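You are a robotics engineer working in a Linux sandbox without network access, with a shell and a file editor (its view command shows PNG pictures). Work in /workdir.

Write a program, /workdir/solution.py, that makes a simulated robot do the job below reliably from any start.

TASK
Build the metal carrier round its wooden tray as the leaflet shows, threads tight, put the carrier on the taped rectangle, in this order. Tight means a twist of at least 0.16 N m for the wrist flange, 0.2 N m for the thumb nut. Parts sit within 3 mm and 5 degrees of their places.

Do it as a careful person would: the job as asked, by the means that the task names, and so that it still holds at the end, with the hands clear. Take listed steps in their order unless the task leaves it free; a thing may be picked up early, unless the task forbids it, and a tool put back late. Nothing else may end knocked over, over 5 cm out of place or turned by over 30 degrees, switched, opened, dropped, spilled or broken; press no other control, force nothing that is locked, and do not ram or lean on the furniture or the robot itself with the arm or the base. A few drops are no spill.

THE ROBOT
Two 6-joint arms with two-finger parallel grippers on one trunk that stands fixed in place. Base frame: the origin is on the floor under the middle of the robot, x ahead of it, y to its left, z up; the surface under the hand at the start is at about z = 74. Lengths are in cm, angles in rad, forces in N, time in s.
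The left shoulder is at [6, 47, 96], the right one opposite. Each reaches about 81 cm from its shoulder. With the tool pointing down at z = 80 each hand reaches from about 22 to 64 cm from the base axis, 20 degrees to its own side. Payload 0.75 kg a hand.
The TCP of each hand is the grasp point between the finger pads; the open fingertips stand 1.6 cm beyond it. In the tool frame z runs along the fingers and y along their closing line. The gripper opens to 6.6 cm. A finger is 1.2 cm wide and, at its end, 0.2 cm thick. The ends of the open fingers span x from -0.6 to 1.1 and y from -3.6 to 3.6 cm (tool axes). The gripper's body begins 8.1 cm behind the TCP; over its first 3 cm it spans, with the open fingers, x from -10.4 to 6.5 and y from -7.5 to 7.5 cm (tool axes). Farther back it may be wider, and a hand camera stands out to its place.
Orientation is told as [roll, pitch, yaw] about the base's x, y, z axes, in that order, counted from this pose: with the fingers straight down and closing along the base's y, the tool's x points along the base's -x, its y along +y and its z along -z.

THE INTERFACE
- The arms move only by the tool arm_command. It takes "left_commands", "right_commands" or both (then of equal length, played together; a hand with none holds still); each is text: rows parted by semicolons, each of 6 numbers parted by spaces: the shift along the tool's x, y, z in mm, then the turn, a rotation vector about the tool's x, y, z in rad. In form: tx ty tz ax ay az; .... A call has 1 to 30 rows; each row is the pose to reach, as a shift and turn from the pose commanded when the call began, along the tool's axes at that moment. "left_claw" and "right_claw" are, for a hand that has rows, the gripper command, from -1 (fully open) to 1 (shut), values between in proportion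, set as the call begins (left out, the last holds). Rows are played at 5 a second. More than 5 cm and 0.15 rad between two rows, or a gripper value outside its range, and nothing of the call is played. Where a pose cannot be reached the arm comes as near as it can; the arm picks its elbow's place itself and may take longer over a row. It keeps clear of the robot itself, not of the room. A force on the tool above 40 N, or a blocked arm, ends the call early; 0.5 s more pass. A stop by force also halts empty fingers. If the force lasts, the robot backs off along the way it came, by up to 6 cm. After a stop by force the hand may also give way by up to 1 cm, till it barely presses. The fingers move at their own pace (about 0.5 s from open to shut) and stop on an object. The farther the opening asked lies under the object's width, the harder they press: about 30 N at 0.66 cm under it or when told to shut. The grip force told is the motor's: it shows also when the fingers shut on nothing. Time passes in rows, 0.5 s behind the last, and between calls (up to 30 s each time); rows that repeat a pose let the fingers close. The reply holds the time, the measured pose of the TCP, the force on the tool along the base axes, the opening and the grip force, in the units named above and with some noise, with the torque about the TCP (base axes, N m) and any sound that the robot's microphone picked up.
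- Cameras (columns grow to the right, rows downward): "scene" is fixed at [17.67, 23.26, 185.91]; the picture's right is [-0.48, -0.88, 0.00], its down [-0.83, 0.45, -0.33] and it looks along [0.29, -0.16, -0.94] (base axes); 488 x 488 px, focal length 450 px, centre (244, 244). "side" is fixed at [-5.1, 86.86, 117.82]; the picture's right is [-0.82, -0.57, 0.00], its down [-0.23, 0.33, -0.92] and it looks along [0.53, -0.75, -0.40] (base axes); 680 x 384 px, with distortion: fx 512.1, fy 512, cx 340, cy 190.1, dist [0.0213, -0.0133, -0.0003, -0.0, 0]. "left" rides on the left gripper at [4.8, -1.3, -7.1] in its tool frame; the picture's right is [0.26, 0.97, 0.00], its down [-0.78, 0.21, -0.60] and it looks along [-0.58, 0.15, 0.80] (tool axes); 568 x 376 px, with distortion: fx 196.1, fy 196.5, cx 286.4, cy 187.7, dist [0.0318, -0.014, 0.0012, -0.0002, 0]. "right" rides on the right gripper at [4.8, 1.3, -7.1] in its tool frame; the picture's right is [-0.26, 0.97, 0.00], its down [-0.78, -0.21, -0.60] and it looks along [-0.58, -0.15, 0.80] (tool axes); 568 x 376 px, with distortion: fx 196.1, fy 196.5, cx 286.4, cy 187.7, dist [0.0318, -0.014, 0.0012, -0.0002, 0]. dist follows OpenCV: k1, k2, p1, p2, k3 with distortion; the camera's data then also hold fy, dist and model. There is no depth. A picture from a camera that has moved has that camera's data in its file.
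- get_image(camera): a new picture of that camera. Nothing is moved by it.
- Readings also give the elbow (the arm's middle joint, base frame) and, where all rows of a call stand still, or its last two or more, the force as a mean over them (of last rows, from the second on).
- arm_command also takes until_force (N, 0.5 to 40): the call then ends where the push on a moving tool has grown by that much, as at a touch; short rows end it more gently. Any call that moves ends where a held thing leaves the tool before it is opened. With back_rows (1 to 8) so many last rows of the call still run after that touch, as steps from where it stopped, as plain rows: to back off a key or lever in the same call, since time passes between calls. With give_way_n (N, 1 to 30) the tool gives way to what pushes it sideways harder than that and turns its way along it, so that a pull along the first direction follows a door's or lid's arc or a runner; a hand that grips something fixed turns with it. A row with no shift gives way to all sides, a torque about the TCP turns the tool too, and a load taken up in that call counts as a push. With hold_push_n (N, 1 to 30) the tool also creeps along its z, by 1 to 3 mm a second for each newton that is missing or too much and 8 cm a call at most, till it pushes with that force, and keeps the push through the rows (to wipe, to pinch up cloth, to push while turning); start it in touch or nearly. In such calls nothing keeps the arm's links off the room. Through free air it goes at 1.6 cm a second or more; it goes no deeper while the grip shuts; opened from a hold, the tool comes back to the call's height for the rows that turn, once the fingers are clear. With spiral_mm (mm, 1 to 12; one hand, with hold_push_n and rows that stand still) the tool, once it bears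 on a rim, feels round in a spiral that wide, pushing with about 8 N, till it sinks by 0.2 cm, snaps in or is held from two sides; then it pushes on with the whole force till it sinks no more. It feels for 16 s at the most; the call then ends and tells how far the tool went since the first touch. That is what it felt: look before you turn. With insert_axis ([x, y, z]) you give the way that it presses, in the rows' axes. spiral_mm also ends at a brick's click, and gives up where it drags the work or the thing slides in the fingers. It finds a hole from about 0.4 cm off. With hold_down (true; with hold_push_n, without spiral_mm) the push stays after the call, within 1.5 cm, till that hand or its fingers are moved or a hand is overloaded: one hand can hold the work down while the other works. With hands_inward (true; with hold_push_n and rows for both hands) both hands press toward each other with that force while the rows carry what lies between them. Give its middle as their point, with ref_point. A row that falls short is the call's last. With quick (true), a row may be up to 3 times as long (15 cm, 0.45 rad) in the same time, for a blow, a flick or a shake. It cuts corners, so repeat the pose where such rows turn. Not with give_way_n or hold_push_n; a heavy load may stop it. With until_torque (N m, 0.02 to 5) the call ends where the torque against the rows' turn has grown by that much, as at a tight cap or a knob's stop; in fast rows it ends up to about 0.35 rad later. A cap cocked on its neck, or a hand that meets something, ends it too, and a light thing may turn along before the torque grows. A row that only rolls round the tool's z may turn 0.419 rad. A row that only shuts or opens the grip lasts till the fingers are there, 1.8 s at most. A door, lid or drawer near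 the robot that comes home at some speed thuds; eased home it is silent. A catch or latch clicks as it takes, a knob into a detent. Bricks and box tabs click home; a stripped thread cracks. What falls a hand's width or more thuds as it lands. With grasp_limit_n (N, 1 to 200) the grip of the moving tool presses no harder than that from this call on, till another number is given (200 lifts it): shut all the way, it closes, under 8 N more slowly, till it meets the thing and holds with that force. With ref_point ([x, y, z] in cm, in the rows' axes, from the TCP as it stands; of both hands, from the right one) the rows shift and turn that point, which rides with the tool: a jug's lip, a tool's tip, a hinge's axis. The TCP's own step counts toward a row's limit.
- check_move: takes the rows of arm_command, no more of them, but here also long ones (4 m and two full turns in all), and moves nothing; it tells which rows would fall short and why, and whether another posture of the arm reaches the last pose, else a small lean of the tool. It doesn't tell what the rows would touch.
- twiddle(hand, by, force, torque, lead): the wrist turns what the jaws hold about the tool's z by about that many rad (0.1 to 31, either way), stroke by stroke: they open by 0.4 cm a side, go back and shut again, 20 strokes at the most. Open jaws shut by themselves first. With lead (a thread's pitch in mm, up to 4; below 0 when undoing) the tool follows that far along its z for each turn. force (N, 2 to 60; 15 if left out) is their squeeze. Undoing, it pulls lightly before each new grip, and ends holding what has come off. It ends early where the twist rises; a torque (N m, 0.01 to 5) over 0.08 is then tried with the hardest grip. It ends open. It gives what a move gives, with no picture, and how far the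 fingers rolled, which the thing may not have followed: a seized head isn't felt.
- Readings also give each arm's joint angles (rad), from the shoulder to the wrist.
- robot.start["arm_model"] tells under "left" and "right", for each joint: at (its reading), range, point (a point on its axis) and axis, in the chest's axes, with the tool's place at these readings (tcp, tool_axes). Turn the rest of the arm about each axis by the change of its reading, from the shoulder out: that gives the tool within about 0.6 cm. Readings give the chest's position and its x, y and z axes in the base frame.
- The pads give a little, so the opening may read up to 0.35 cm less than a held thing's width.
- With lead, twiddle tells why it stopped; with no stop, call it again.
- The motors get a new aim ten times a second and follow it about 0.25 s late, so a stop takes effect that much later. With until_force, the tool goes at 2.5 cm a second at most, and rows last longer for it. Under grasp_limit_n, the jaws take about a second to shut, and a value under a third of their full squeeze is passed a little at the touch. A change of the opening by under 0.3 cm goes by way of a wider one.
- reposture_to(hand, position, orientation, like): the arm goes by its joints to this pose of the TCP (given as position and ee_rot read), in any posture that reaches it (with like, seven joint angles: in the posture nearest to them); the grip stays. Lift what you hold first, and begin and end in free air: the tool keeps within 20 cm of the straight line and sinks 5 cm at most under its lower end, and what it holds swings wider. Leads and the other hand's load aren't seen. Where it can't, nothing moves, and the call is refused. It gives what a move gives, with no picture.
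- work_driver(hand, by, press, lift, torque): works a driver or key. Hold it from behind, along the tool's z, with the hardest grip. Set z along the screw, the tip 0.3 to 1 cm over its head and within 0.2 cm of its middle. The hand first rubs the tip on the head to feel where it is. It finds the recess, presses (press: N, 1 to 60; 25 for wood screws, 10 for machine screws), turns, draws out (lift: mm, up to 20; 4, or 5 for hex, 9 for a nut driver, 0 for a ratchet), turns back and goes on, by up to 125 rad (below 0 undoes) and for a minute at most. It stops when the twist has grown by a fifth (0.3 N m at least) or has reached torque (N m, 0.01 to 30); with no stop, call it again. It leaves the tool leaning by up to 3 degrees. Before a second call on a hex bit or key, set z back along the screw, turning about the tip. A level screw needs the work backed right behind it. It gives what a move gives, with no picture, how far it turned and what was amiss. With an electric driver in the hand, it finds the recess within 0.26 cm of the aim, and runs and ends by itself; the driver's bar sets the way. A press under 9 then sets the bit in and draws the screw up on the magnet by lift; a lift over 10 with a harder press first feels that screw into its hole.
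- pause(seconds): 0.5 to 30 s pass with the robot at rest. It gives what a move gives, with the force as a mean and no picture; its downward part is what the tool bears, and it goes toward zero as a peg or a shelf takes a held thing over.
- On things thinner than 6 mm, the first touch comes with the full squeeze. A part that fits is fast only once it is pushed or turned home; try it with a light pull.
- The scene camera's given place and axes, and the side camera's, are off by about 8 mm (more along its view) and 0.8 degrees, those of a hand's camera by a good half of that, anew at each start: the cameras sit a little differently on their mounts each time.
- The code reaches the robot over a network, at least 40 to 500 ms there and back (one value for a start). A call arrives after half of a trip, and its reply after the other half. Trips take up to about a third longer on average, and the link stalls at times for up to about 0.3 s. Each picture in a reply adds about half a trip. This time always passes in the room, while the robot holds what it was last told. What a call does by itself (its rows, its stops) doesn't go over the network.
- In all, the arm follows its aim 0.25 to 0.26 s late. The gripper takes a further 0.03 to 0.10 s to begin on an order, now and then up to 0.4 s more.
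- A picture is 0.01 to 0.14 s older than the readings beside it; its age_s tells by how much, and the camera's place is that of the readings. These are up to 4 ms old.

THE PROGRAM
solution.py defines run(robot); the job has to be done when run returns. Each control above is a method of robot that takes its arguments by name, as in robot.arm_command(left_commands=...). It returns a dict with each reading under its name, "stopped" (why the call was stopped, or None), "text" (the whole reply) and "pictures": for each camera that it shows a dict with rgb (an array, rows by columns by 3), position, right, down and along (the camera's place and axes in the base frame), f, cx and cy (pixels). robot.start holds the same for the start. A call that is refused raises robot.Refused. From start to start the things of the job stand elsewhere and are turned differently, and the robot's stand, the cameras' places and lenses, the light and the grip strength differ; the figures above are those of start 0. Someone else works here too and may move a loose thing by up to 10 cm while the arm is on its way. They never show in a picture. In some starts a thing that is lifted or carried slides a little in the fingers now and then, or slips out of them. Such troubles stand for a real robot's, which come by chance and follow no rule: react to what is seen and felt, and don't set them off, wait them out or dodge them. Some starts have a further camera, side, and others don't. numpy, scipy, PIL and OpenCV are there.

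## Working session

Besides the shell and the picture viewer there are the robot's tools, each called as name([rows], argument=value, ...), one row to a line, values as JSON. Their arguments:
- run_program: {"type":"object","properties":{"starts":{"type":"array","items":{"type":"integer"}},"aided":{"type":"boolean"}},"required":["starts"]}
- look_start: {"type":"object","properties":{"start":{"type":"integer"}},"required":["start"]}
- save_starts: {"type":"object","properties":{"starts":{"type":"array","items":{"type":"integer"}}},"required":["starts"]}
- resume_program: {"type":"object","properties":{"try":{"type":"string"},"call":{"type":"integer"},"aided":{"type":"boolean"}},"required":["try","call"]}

Start 0 reads:
time: 0.0
left_position: [35.42, 22.23, 106.31]
left_ee_rot: [0.007, 0.01, 0.0]
left_force: [0.6, 0.2, 1.1]
left_moment: [0.01, 0.01, -0.01]
left_gripper_width: 6.61
left_finger_force: 0.0
left_joint angles: [0.7, 0.094, 0.0, 1.445, 0.002, 1.616, 0.698]
left_elbow: [12.57, 41.67, 125.01]
right_position: [34.94, -5.46, 96.09]
right_ee_rot: [-0.012, 0.007, 0.0]
right_force: [0.3, -0.7, -1.0]
right_moment: [0.02, -0.03, 0.01]
right_gripper_width: 6.62
right_finger_force: 0.2
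right_joint angles: [0.962, 0.56, 0.0, 1.084, 0.0, 1.511, 0.962]
right_elbow: [17.9, -29.73, 118.38]
chest position: [-0.02, -0.0, 95.98]
chest axes: [[1.0, 0.0, 0.0], [0.0, 1.0, 0.0], [0.0, 0.0, 1.0]]
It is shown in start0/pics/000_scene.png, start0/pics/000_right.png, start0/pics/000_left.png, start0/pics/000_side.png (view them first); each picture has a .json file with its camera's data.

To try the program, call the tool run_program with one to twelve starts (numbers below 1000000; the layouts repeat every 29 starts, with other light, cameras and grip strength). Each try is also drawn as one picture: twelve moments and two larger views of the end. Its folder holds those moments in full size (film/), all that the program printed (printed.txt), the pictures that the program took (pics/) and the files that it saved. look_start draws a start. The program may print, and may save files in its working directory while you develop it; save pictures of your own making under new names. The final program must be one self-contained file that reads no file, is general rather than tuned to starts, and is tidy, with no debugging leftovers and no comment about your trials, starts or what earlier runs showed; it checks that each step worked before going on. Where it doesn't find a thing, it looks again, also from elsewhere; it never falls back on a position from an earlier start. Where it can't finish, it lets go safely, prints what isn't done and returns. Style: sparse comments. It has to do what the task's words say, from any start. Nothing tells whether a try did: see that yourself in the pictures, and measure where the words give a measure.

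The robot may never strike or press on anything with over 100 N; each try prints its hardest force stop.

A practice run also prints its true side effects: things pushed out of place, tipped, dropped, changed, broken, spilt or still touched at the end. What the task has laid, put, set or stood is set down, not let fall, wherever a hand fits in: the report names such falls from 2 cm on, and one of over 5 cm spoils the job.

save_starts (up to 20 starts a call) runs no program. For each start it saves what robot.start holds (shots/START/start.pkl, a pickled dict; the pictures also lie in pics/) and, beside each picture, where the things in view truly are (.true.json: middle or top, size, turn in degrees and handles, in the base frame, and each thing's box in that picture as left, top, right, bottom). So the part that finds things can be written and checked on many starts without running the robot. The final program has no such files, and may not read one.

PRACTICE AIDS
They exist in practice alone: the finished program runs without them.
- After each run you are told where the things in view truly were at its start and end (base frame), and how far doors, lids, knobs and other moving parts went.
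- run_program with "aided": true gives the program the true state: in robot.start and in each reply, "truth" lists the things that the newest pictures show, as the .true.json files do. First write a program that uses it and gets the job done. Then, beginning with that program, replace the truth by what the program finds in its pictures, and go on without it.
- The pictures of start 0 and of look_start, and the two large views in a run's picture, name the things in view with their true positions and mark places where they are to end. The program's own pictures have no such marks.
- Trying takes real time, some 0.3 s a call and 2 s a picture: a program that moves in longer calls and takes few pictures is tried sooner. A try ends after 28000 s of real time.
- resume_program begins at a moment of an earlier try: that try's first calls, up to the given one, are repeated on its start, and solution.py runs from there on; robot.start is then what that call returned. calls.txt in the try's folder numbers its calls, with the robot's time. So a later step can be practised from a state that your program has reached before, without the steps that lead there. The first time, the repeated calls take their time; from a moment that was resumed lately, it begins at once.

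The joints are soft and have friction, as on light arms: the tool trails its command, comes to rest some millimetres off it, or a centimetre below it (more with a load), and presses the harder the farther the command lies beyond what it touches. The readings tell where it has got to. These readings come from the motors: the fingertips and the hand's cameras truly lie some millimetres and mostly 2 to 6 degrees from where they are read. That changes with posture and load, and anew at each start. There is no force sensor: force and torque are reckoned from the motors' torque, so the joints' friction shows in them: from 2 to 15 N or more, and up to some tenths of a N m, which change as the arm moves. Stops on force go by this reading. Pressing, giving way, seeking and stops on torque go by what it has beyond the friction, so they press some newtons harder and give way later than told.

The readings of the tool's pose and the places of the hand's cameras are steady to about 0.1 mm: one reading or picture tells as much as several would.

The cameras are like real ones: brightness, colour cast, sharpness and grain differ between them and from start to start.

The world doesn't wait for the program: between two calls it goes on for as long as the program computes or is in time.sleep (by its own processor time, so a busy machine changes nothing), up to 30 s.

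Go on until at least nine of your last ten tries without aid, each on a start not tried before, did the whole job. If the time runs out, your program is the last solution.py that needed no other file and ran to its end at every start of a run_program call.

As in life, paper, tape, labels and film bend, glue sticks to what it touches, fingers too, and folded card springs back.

```bash
cd /workdir; ls -laR . | head -60; cat start0/pics/*.json; nproc; free -g
```

```text
.:
total 16
drwxr-xr-x  4 agent agent 4096 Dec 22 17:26 .
drwxr-xr-x 22 root  root  4096 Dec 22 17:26 ..
drwxr-xr-x  2 agent agent 4096 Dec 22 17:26 pics
drwxr-xr-x  3 agent agent 4096 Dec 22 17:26 start0

./pics:
total 8
drwxr-xr-x 2 agent agent 4096 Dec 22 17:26 .
drwxr-xr-x 4 agent agent 4096 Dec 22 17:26 ..

./start0:
total 12
drwxr-xr-x 3 agent agent 4096 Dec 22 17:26 .
drwxr-xr-x 4 agent agent 4096 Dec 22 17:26 ..
drwxr-xr-x 2 agent agent 4096 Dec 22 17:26 pics

./start0/pics:
total 1244
drwxr-xr-x 2 agent agent   4096 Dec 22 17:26 .
drwxr-xr-x 3 agent agent   4096 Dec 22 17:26 ..
-rw-r--r-- 1 agent agent    273 Jan  1  1970 000_left.json
-rw-r--r-- 1 agent agent 270848 Jan  1  1970 000_left.png
-rw-r--r-- 1 agent agent    276 Jan  1  1970 000_right.json
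-rw-r--r-- 1 agent agent 278837 Jan  1  1970 000_right.png
-rw-r--r-- 1 agent agent    196 Jan  1  1970 000_scene.json
-rw-r--r-- 1 agent agent 329086 Jan  1  1970 000_scene.png
-rw-r--r-- 1 agent agent    272 Jan  1  1970 000_side.json
-rw-r--r-- 1 agent agent 356838 Jan  1  1970 000_side.png
{"position": [30.58, 20.9, 113.37], "right": [-0.2557, 0.9667, 0.0097], "down": [0.7824, 0.2011, 0.5894], "along": [0.5678, 0.1583, -0.8078], "f": 196.1, "cx": 286.4, "cy": 187.7, "fy": 196.5, "dist": [0.0318, -0.014, 0.0012, -0.0002, 0], "model": "radial", "age_s": 0.033}{"position": [30.19, -4.16, 103.19], "right": [0.2551, 0.9669, -0.0125], "down": [0.7808, -0.1983, 0.5925], "along": [0.5704, -0.1609, -0.8054], "f": 196.1, "cx": 286.4, "cy": 187.7, "fy": 196.5, "dist": [0.0318, -0.014, 0.0012, -0.0002, 0], "model": "radial", "age_s": 0.018}{"position": [17.67, 23.26, 185.91], "right": [-0.4767, -0.879, 0.0], "down": [-0.8285, 0.4494, -0.3341], "along": [0.2936, -0.1593, -0.9426], "f": 449.6, "cx": 244.0, "cy": 244.0, "age_s": 0.094}{"position": [-5.1, 86.86, 117.82], "right": [-0.8194, -0.5732, 0.0], "down": [-0.2287, 0.3269, -0.9169], "along": [0.5256, -0.7513, -0.399], "f": 512.1, "cx": 340.0, "cy": 190.1, "fy": 512.0, "dist": [0.0213, -0.0133, -0.0003, -0.0, 0], "model": "radial", "age_s": 0.075}2
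               total        used        free      shared  buff/cache   available
Mem:               3           0           3           0           0           3
Swap:              0           0           0
```

View /workdir/start0/pics/000_scene.png

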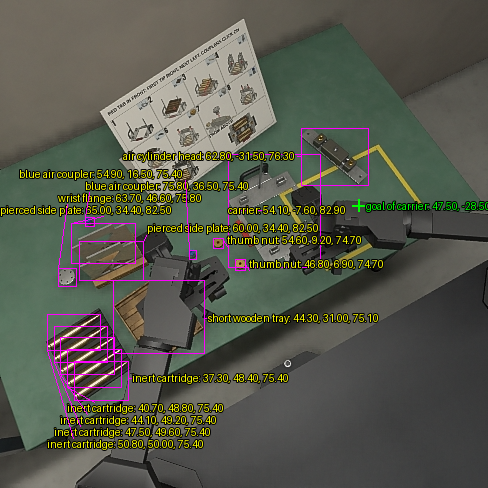

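View /workdir/start0/pics/000_right.png

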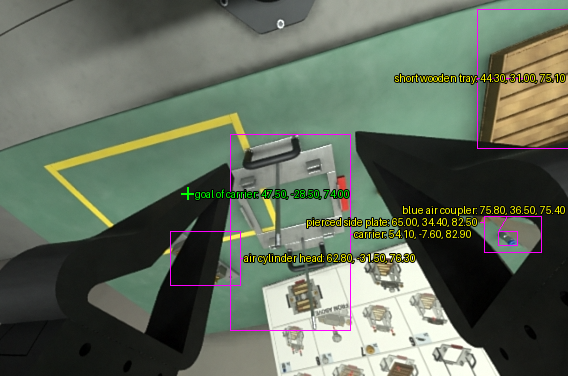

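View /workdir/start0/pics/000_left.png

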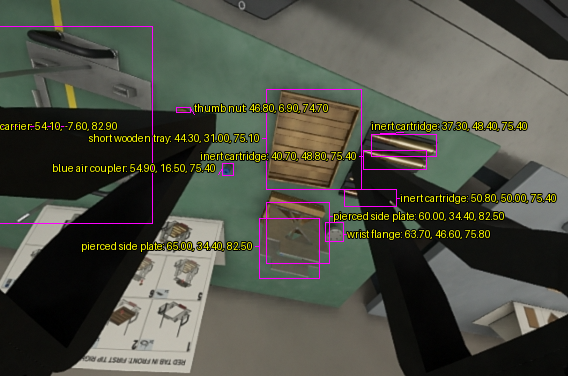

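View /workdir/start0/pics/000_side.png

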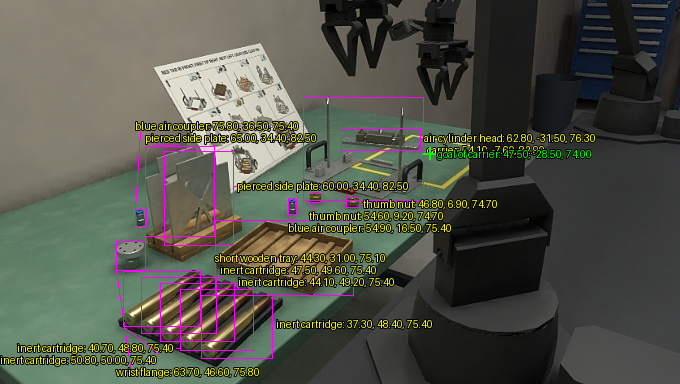

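save_starts(starts=[0,1,2,3,4,5,6,7,8,9,10,11,12,13,14,15,16,17,18,19])

```text
shots/0: start.pkl, pics/000_scene.true.json, pics/000_right.true.json, pics/000_left.true.json, pics/000_side.true.json
shots/1: start.pkl, pics/000_scene.true.json, pics/000_right.true.json, pics/000_left.true.json, pics/000_side.true.json
shots/2: start.pkl, pics/000_scene.true.json, pics/000_right.true.json, pics/000_left.true.json, pics/000_side.true.json
shots/3: start.pkl, pics/000_scene.true.json, pics/000_right.true.json, pics/000_left.true.json, pics/000_side.true.json
shots/4: start.pkl, pics/000_scene.true.json, pics/000_right.true.json, pics/000_left.true.json, pics/000_side.true.json
shots/5: start.pkl, pics/000_scene.true.json, pics/000_right.true.json, pics/000_left.true.json, pics/000_side.true.json
shots/6: start.pkl, pics/000_scene.true.json, pics/000_right.true.json, pics/000_left.true.json, pics/000_side.true.json
shots/7: start.pkl, pics/000_scene.true.json, pics/000_right.true.json, pics/000_left.true.json, pics/000_side.true.json
shots/8: start.pkl, pics/000_scene.true.json, pics/000_right.true.json, pics/000_left.true.json, pics/000_side.true.json
shots/9: start.pkl, pics/000_scene.true.json, pics/000_right.true.json, pics/000_left.true.json, pics/000_side.true.json
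shots/10: start.pkl, pics/000_scene.true.json, pics/000_right.true.json, pics/000_left.true.json, pics/000_side.true.json
shots/11: start.pkl, pics/000_scene.true.json, pics/000_right.true.json, pics/000_left.true.json, pics/000_side.true.json
shots/12: start.pkl, pics/000_scene.true.json, pics/000_right.true.json, pics/000_left.true.json, pics/000_side.true.json
shots/13: start.pkl, pics/000_scene.true.json, pics/000_right.true.json, pics/000_left.true.json, pics/000_side.true.json
shots/14: start.pkl, pics/000_scene.true.json, pics/000_right.true.json, pics/000_left.true.json, pics/000_side.true.json
shots/15: start.pkl, pics/000_scene.true.json, pics/000_right.true.json, pics/000_left.true.json, pics/000_side.true.json
shots/16: start.pkl, pics/000_scene.true.json, pics/000_right.true.json, pics/000_left.true.json, pics/000_side.true.json
shots/17: start.pkl, pics/000_scene.true.json, pics/000_right.true.json, pics/000_left.true.json, pics/000_side.true.json
shots/18: start.pkl, pics/000_scene.true.json, pics/000_right.true.json, pics/000_left.true.json, pics/000_side.true.json
shots/19: start.pkl, pics/000_scene.true.json, pics/000_right.true.json, pics/000_left.true.json, pics/000_side.true.json
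```

```bash
cd /workdir; ls -R shots | head -40; python3 -V; python3 -c "import cv2, scipy, numpy; print(cv2.__version__, scipy.__version__, numpy.__version__)"; pip list 2>/dev/null | head -50
```

```text
shots:
0
1
10
11
12
13
14
15
16
17
18
19
2
3
4
5
6
7
8
9

shots/0:
pics
start.pkl

shots/0/pics:
000_left.json
000_left.png
000_left.true.json
000_right.json
000_right.png
000_right.true.json
000_scene.json
000_scene.png
000_scene.true.json
000_side.json
000_side.png
000_side.true.json

Python 3.13.15
4.12.0 1.16.1 2.3.5
```

```bash
cd /workdir; cat shots/0/pics/000_scene.true.json; echo; python3 -c "
import pickle
s=pickle.load(open('shots/0/start.pkl','rb'))
for k,v in s.items():
    if k=='pictures':
        for c,p in v.items(): print(c,{a:(b if a!='rgb' else b.shape) for a,b in p.items()})
    else: print(k,v)
"; ls shots/*/pics/*side.png; which gcc g++ cc; python3 -c "import matplotlib" ; python3 -c "import mujoco"; python3 -c "import torch"; python3 -c "import numba"
```

```text
{"time_s": 0.0, "things": [{"name": "carrier", "centre": [54.1, -7.6, 82.9], "size": [27.2, 20.2, 17.8], "yaw": -179.0, "tilt": 0, "foot_top_z": [74.0, 91.8], "handles": [[67.0, -8.1, 79.4], [41.2, -8.5, 79.4]], "box": [228, 154, 320, 267]}, {"name": "short wooden tray", "centre": [44.3, 31.0, 75.1], "size": [14.6, 17.8, 2.2], "yaw": -81.0, "tilt": 0, "foot_top_z": [74.0, 76.2], "box": [113, 280, 204, 353]}, {"name": "inert cartridge", "centre": [37.3, 48.4, 75.4], "size": [2.0, 2.0, 13.6], "yaw": 9.0, "tilt": 91, "foot_top_z": [74.1, 76.7], "box": [74, 361, 128, 400]}, {"name": "inert cartridge", "centre": [40.7, 48.8, 75.4], "size": [2.0, 2.0, 13.6], "yaw": 9.0, "tilt": 91, "foot_top_z": [74.1, 76.7], "box": [67, 349, 121, 387]}, {"name": "inert cartridge", "centre": [44.1, 49.2, 75.4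], "size": [2.0, 2.0, 13.6], "yaw": 9.0, "tilt": 91, "foot_top_z": [74.1, 76.7], "box": [60, 337, 114, 374]}, {"name": "inert cartridge", "centre": [47.5, 49.6, 75.4], "size": [2.0, 2.0, 13.6], "yaw": 9.0, "tilt": 91, "foot_top_z": [74.1, 76.7], "box": [54, 326, 107, 362]}, {"name": "inert cartridge", "centre": [50.8, 50.0, 75.4], "size": [2.0, 2.0, 13.6], "yaw": 9.0, "tilt": 91, "foot_top_z": [74.1, 76.7], "box": [47, 314, 100, 350]}, {"name": "pierced side plate", "centre": [60.0, 34.4, 82.5], "size": [0.4, 13.2, 15.0], "yaw": -1.0, "tilt": 0, "foot_top_z": [75.0, 90.0], "box": [79, 241, 143, 280]}, {"name": "pierced side plate", "centre": [65.0, 34.4, 82.5], "size": [0.4, 13.2, 15.0], "yaw": -1.0, "tilt": 0, "foot_top_z": [75.0, 90.0], "box": [71, 223, 135, 263]}, {"name": "air cylinder head", "centre": [62.8, -31.5, 76.3], "size": [21.6, 4.0, 4.6], "yaw": 17.0, "tilt": 0, "foot_top_z": [74.0, 78.6], "box": [301, 128, 368, 185]}, {"name": "thumb nut", "centre": [46.8, 6.9, 74.7], "size": [2.6, 2.6, 1.5], "yaw": -142.0, "tilt": 0, "foot_top_z": [74.0, 75.5], "box": [235, 259, 245, 270]}, {"name": "thumb nut", "centre": [54.6, 9.2, 74.7], "size": [2.6, 2.6, 1.5], "yaw": -163.0, "tilt": 0, "foot_top_z": [74.0, 75.5], "box": [213, 238, 223, 248]}, {"name": "wrist flange", "centre": [63.7, 46.6, 75.8], "size": [4.2, 4.2, 3.6], "yaw": 170.0, "tilt": 0, "foot_top_z": [74.0, 77.6], "box": [58, 268, 76, 286]}, {"name": "blue air coupler", "centre": [75.8, 36.5, 75.4], "size": [1.6, 1.6, 2.9], "yaw": 75.0, "tilt": 0, "foot_top_z": [74.0, 76.9], "box": [85, 217, 94, 226]}, {"name": "blue air coupler", "centre": [54.9, 16.5, 75.4], "size": [1.6, 1.6, 2.9], "yaw": -84.0, "tilt": 0, "foot_top_z": [74.0, 76.9], "box": [189, 250, 196, 259]}, {"name": "taped rectangle", "top": [47.5,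 -28.5, 74.0], "size": [33.0, 25.0], "yaw": -90.0}]}
stopped None
text time: 0.0
left_position: [35.42, 22.23, 106.31]
left_ee_rot: [0.007, 0.01, 0.0]
left_force: [0.6, 0.2, 1.1]
left_moment: [0.01, 0.01, -0.01]
left_gripper_width: 6.61
left_finger_force: 0.0
left_joint angles: [0.7, 0.094, 0.0, 1.445, 0.002, 1.616, 0.698]
left_elbow: [12.57, 41.67, 125.01]
right_position: [34.94, -5.46, 96.09]
right_ee_rot: [-0.012, 0.007, 0.0]
right_force: [0.3, -0.7, -1.0]
right_moment: [0.02, -0.03, 0.01]
right_gripper_width: 6.62
right_finger_force: 0.2
right_joint angles: [0.962, 0.56, 0.0, 1.084, 0.0, 1.511, 0.962]
right_elbow: [17.9, -29.73, 118.38]
chest position: [-0.02, -0.0, 95.98]
chest axes: [[1.0, 0.0, 0.0], [0.0, 1.0, 0.0], [0.0, 0.0, 1.0]]
time 0.0
left_position [35.42, 22.23, 106.31]
left_ee_rot [0.007, 0.01, 0.0]
left_force [0.6, 0.2, 1.1]
left_moment [0.01, 0.01, -0.01]
left_gripper_width 6.61
left_finger_force 0.0
left_joint angles [0.7, 0.094, 0.0, 1.445, 0.002, 1.616, 0.698]
left_elbow [12.57, 41.67, 125.01]
right_position [34.94, -5.46, 96.09]
right_ee_rot [-0.012, 0.007, 0.0]
right_force [0.3, -0.7, -1.0]
right_moment [0.02, -0.03, 0.01]
right_gripper_width 6.62
right_finger_force 0.2
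right_joint angles [0.962, 0.56, 0.0, 1.084, 0.0, 1.511, 0.962]
right_elbow [17.9, -29.73, 118.38]
chest position [-0.02, -0.0, 95.98]
chest axes [[1.0, 0.0, 0.0], [0.0, 1.0, 0.0], [0.0, 0.0, 1.0]]
scene {'position': array([ 17.67,  23.26, 185.91]), 'right': array([-0.4767, -0.879 ,  0.    ]), 'down': array([-0.8285,  0.4494, -0.3341]), 'along': array([ 0.2936, -0.1593, -0.9426]), 'f': 449.6, 'cx': 244.0, 'cy': 244.0, 'age_s': 0.094, 'rgb': (488, 488, 3)}
right {'position': array([ 30.19,  -4.16, 103.19]), 'right': array([ 0.2551,  0.9669, -0.0125]), 'down': array([ 0.7808, -0.1983,  0.5925]), 'along': array([ 0.5704, -0.1609, -0.8054]), 'f': 196.1, 'cx': 286.4, 'cy': 187.7, 'fy': 196.5, 'dist': array([ 0.0318, -0.014 ,  0.0012, -0.0002,  0.    ]), 'model': 'radial', 'age_s': 0.018, 'rgb': (376, 568, 3)}
left {'position': array([ 30.58,  20.9 , 113.37]), 'right': array([-0.2557,  0.9667,  0.0097]), 'down': array([0.7824, 0.2011, 0.5894]), 'along': array([ 0.5678,  0.1583, -0.8078]), 'f': 196.1, 'cx': 286.4, 'cy': 187.7, 'fy': 196.5, 'dist': array([ 0.0318, -0.014 ,  0.0012, -0.0002,  0.    ]), 'model': 'radial', 'age_s': 0.033, 'rgb': (376, 568, 3)}
side {'position': array([ -5.1 ,  86.86, 117.82]), 'right': array([-0.8194, -0.5732,  0.    ]), 'down': array([-0.2287,  0.3269, -0.9169]), 'along': array([ 0.5256, -0.7513, -0.399 ]), 'f': 512.1, 'cx': 340.0, 'cy': 190.1, 'fy': 512.0, 'dist': array([ 0.0213, -0.0133, -0.0003, -0.    ,  0.    ]), 'model': 'radial', 'age_s': 0.075, 'rgb': (384, 680, 3)}
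arm_model {'left': {'at': [0.69918, 0.09338, 0.0, 1.44548, 0.00227, 1.6153, 0.69796], 'range': [[-3.05433, 3.05433], [-1.81514, 1.22173], [0.0, 0.0], [0.03491, 3.10669], [-3.05433, 3.05433], [-1.8326, 2.19911], [-3.05433, 3.05433]], 'point': [[6.0, 47.0, -4.8], [6.0, 47.0, 0.0], [6.0, 47.0, 0.0], [12.68, 41.38, 29.31], [27.98, 28.52, 29.95], [35.63, 22.09, 30.27], [35.51, 22.15, 19.8]], 'axis': [[0.0, 0.0, -1.0], [0.6436, 0.7654, 0.0], [0.0, 0.0, 0.0], [0.6436, 0.7654, 0.0], [-0.765, 0.6432, -0.0319], [0.6436, 0.7654, -0.0022], [0.0111, -0.0064, 0.9999]], 'slides': [False, False, False, False, False, False, False], 'tcp': [35.42, 22.22, 10.3], 'tool_axes': [[-0.9999, 0.0005, 0.0103], [0.0006, 1.0, 0.0064], [-0.0103, 0.0064, -0.9999]]}, 'right': {'at': [0.96237, 0.55973, 0.0, 1.08455, -0.00017, 1.51146, 0.96098], 'range': [[-3.05433, 3.05433], [-1.81514, 1.22173], [0.0, 0.0], [0.03491, 3.10669], [-3.05433, 3.05433], [-1.8326, 2.19911], [-3.05433, 3.05433]], 'point': [[6.0, -47.0, -4.81], [6.0, -47.0, 0.0], [6.0, -47.0, 0.0], [17.99, -29.79, 22.26], [29.39, -13.42, 20.79], [35.09, -5.24, 20.06], [35.01, -5.36, 9.58]], 'axis': [[0.0, 0.0, 1.0], [-0.8206, 0.5716, 0.0], [0.0, 0.0, 0.0], [-0.8206, 0.5716, 0.0], [0.57, 0.8183, -0.0734], [-0.8206, 0.5716, -0.0002], [-0.0079, -0.0116, -0.9999]], 'slides': [False, False, False, False, False, False, False], 'tcp': [34.94, -5.47, 0.09], 'tool_axes': [[-1.0, -0.0006, 0.0071], [-0.0007, 0.9999, -0.0116], [-0.0071, -0.0116, -0.9999]]}}
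shots/0/pics/000_side.png
shots/1/pics/000_side.png
shots/10/pics/000_side.png
shots/11/pics/000_side.png
shots/12/pics/000_side.png
shots/13/pics/000_side.png
shots/14/pics/000_side.png
shots/15/pics/000_side.png
shots/16/pics/000_side.png
shots/17/pics/000_side.png
shots/18/pics/000_side.png
shots/19/pics/000_side.png
shots/2/pics/000_side.png
shots/3/pics/000_side.png
shots/4/pics/000_side.png
shots/5/pics/000_side.png
shots/6/pics/000_side.png
shots/7/pics/000_side.png
shots/8/pics/000_side.png
shots/9/pics/000_side.pngwhich: no gcc in (/usr/local/sbin:/usr/local/bin:/usr/sbin:/usr/bin:/sbin:/bin)
which: no g++ in (/usr/local/sbin:/usr/local/bin:/usr/sbin:/usr/bin:/sbin:/bin)
which: no cc in (/usr/local/sbin:/usr/local/bin:/usr/sbin:/usr/bin:/sbin:/bin)
Traceback (most recent call last):
  File "<string>", line 1, in <module>
    import matplotlib
ModuleNotFoundError: No module named 'matplotlib'
Traceback (most recent call last):
  File "<string>", line 1, in <module>
    import torch
ModuleNotFoundError: No module named 'torch'
Traceback (most recent call last):
  File "<string>", line 1, in <module>
    import numba
ModuleNotFoundError: No module named 'numba'
```

```bash
cd /workdir; mkdir -p v; python3 -c "
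import cv2
im=cv2.imread('shots/0/pics/000_scene.png'); cv2.imwrite('v/a.png',cv2.resize(im,None,fx=3,fy=3,interpolation=cv2.INTER_CUBIC))
im=cv2.imread('shots/0/pics/000_side.png'); cv2.imwrite('v/b.png',cv2.resize(im[:, 80:480],None,fx=3.5,fy=3.5,interpolation=cv2.INTER_CUBIC))
"
```

```text
(no output)
```

View /workdir/v/a.png

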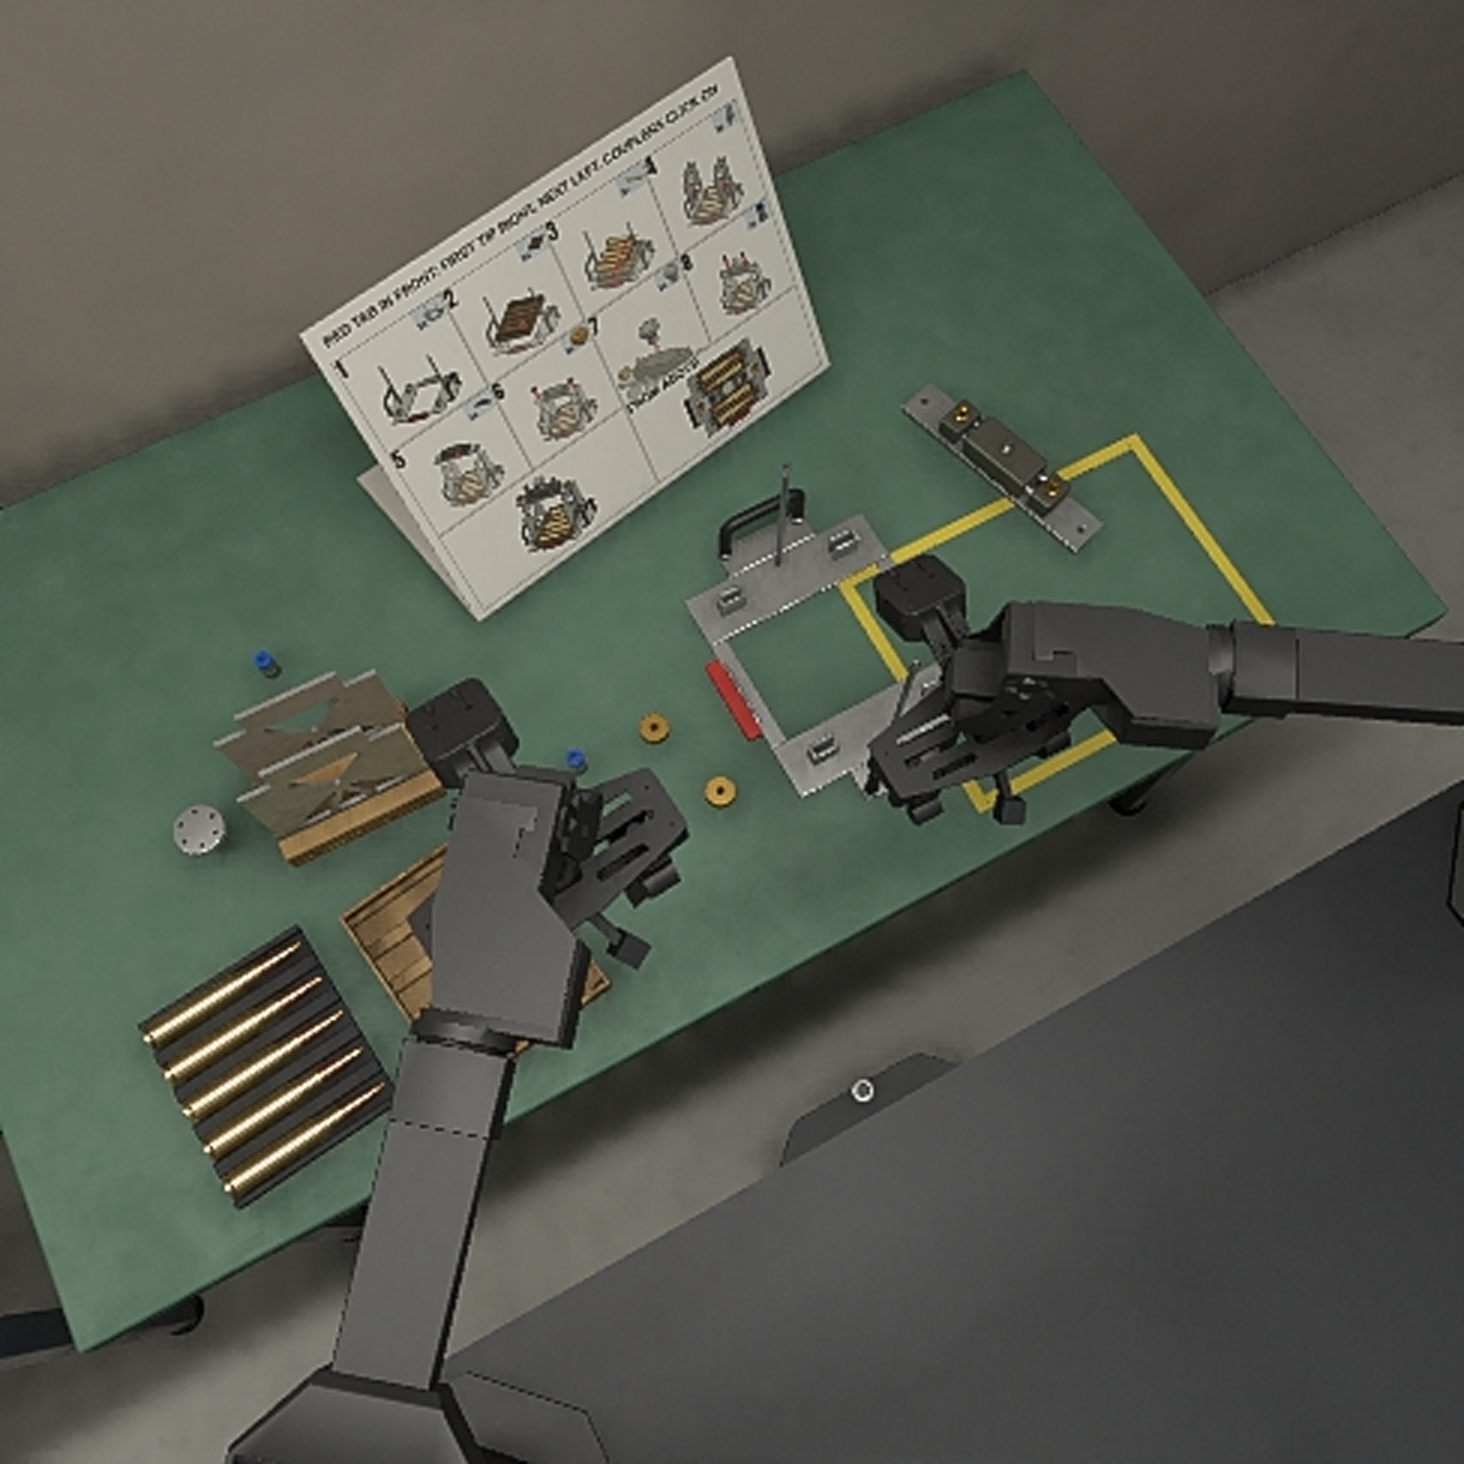

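View /workdir/v/b.png

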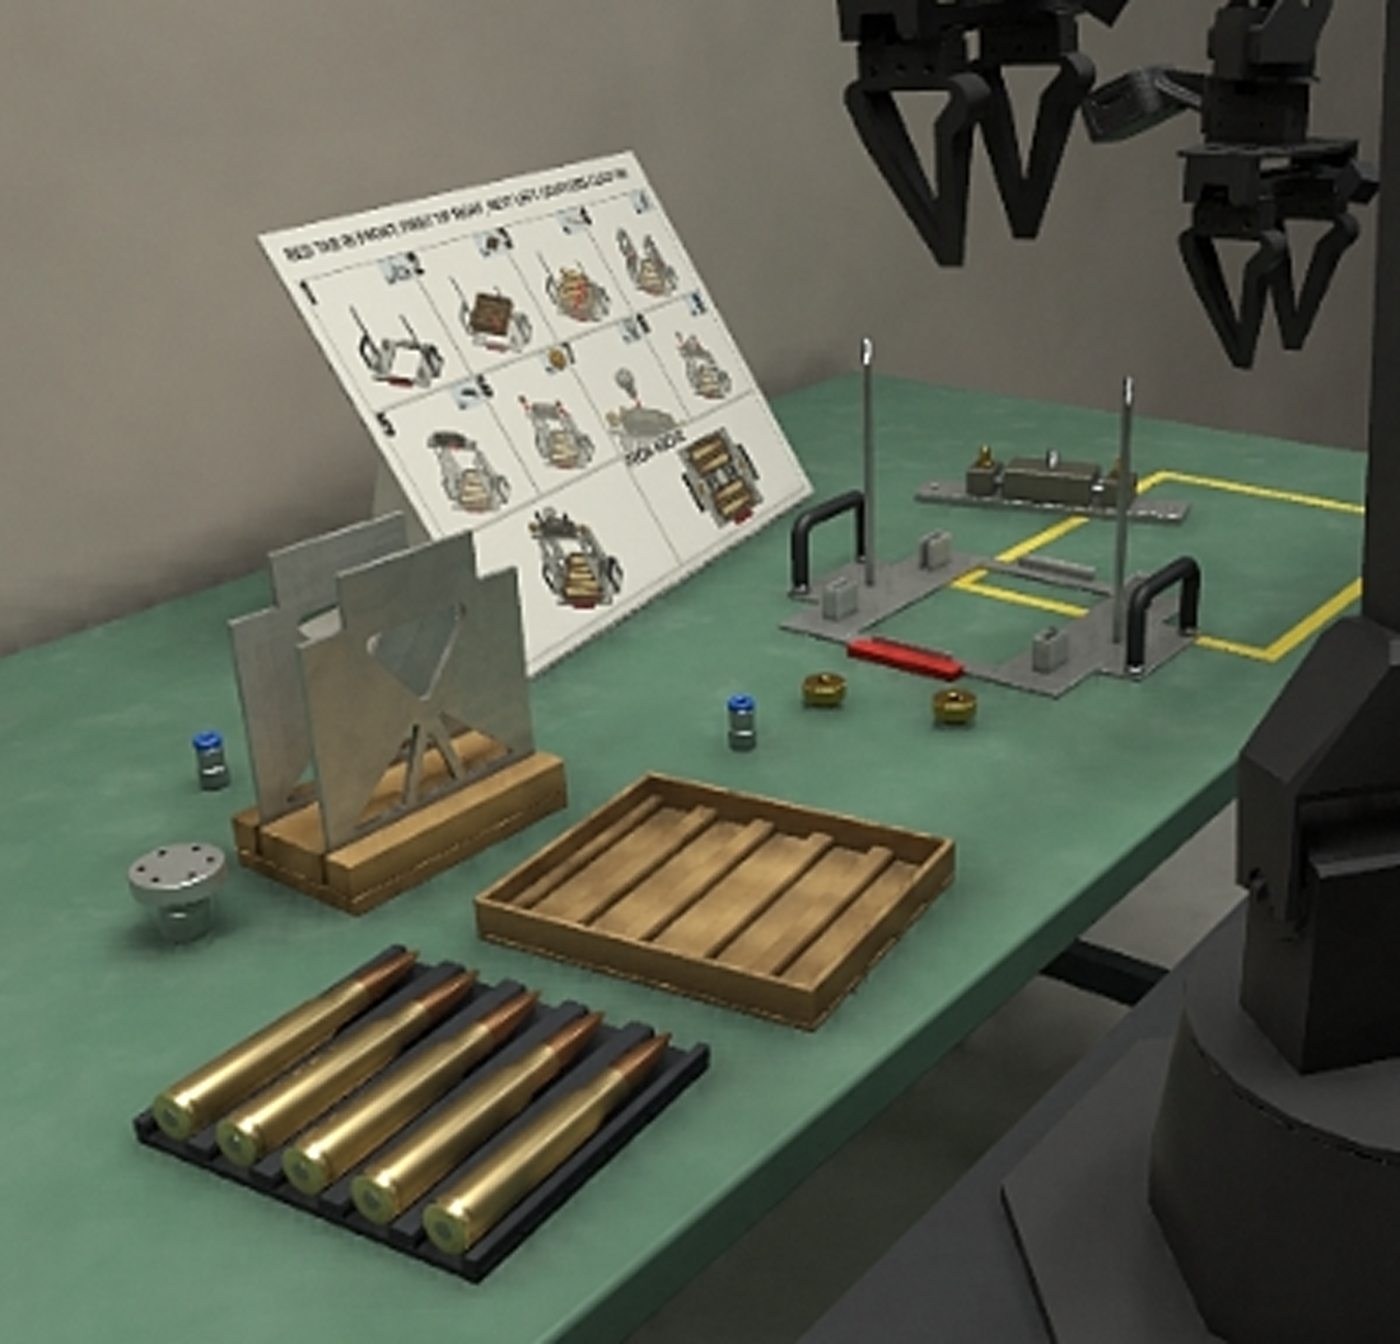

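save_starts(starts=[20,21,22,23,24,25,26,27,28,29,30,31,32,33,34,35,36,37,38,39])

```text
shots/20: start.pkl, pics/000_scene.true.json, pics/000_right.true.json, pics/000_left.true.json, pics/000_side.true.json
shots/21: start.pkl, pics/000_scene.true.json, pics/000_right.true.json, pics/000_left.true.json, pics/000_side.true.json
shots/22: start.pkl, pics/000_scene.true.json, pics/000_right.true.json, pics/000_left.true.json, pics/000_side.true.json
shots/23: start.pkl, pics/000_scene.true.json, pics/000_right.true.json, pics/000_left.true.json, pics/000_side.true.json
shots/24: start.pkl, pics/000_scene.true.json, pics/000_right.true.json, pics/000_left.true.json, pics/000_side.true.json
shots/25: start.pkl, pics/000_scene.true.json, pics/000_right.true.json, pics/000_left.true.json, pics/000_side.true.json
shots/26: start.pkl, pics/000_scene.true.json, pics/000_right.true.json, pics/000_left.true.json, pics/000_side.true.json
shots/27: start.pkl, pics/000_scene.true.json, pics/000_right.true.json, pics/000_left.true.json, pics/000_side.true.json
shots/28: start.pkl, pics/000_scene.true.json, pics/000_right.true.json, pics/000_left.true.json, pics/000_side.true.json
shots/29: start.pkl, pics/000_scene.true.json, pics/000_right.true.json, pics/000_left.true.json, pics/000_side.true.json
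shots/30: start.pkl, pics/000_scene.true.json, pics/000_right.true.json, pics/000_left.true.json, pics/000_side.true.json
shots/31: start.pkl, pics/000_scene.true.json, pics/000_right.true.json, pics/000_left.true.json, pics/000_side.true.json
shots/32: start.pkl, pics/000_scene.true.json, pics/000_right.true.json, pics/000_left.true.json, pics/000_side.true.json
shots/33: start.pkl, pics/000_scene.true.json, pics/000_right.true.json, pics/000_left.true.json, pics/000_side.true.json
shots/34: start.pkl, pics/000_scene.true.json, pics/000_right.true.json, pics/000_left.true.json, pics/000_side.true.json
shots/35: start.pkl, pics/000_scene.true.json, pics/000_right.true.json, pics/000_left.true.json, pics/000_side.true.json
shots/36: start.pkl, pics/000_scene.true.json, pics/000_right.true.json, pics/000_left.true.json, pics/000_side.true.json
shots/37: start.pkl, pics/000_scene.true.json, pics/000_right.true.json, pics/000_left.true.json, pics/000_side.true.json
shots/38: start.pkl, pics/000_scene.true.json, pics/000_right.true.json, pics/000_left.true.json, pics/000_side.true.json
shots/39: start.pkl, pics/000_scene.true.json, pics/000_right.true.json, pics/000_left.true.json, pics/000_side.true.json
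```

```bash
cd /workdir; python3 -c "
import cv2, numpy as np
for k in range(3):
    ims=[]
    for s in range(12*k,12*k+12):
        im=cv2.imread(f'shots/{s}/pics/000_scene.png'); print(s,im.shape)
        im=cv2.resize(im,(488,488))
        cv2.putText(im,str(s),(5,25),0,0.9,(0,255,255),2); ims.append(im)
    cv2.imwrite(f'v/m{k}.png',np.vstack([np.hstack(ims[i*4:i*4+4]) for i in range(3)]))
"
```

```text
0 (488, 488, 3)
1 (488, 488, 3)
2 (488, 488, 3)
3 (488, 488, 3)
4 (488, 488, 3)
5 (488, 488, 3)
6 (488, 488, 3)
7 (488, 488, 3)
8 (488, 488, 3)
9 (488, 488, 3)
10 (488, 488, 3)
11 (488, 488, 3)
12 (488, 488, 3)
13 (488, 488, 3)
14 (488, 488, 3)
15 (488, 488, 3)
16 (488, 488, 3)
17 (488, 488, 3)
18 (488, 488, 3)
19 (488, 488, 3)
20 (488, 488, 3)
21 (488, 488, 3)
22 (488, 488, 3)
23 (488, 488, 3)
24 (488, 488, 3)
25 (488, 488, 3)
26 (488, 488, 3)
27 (488, 488, 3)
28 (488, 488, 3)
29 (488, 488, 3)
30 (488, 488, 3)
31 (488, 488, 3)
32 (488, 488, 3)
33 (488, 488, 3)
34 (488, 488, 3)
35 (488, 488, 3)
```

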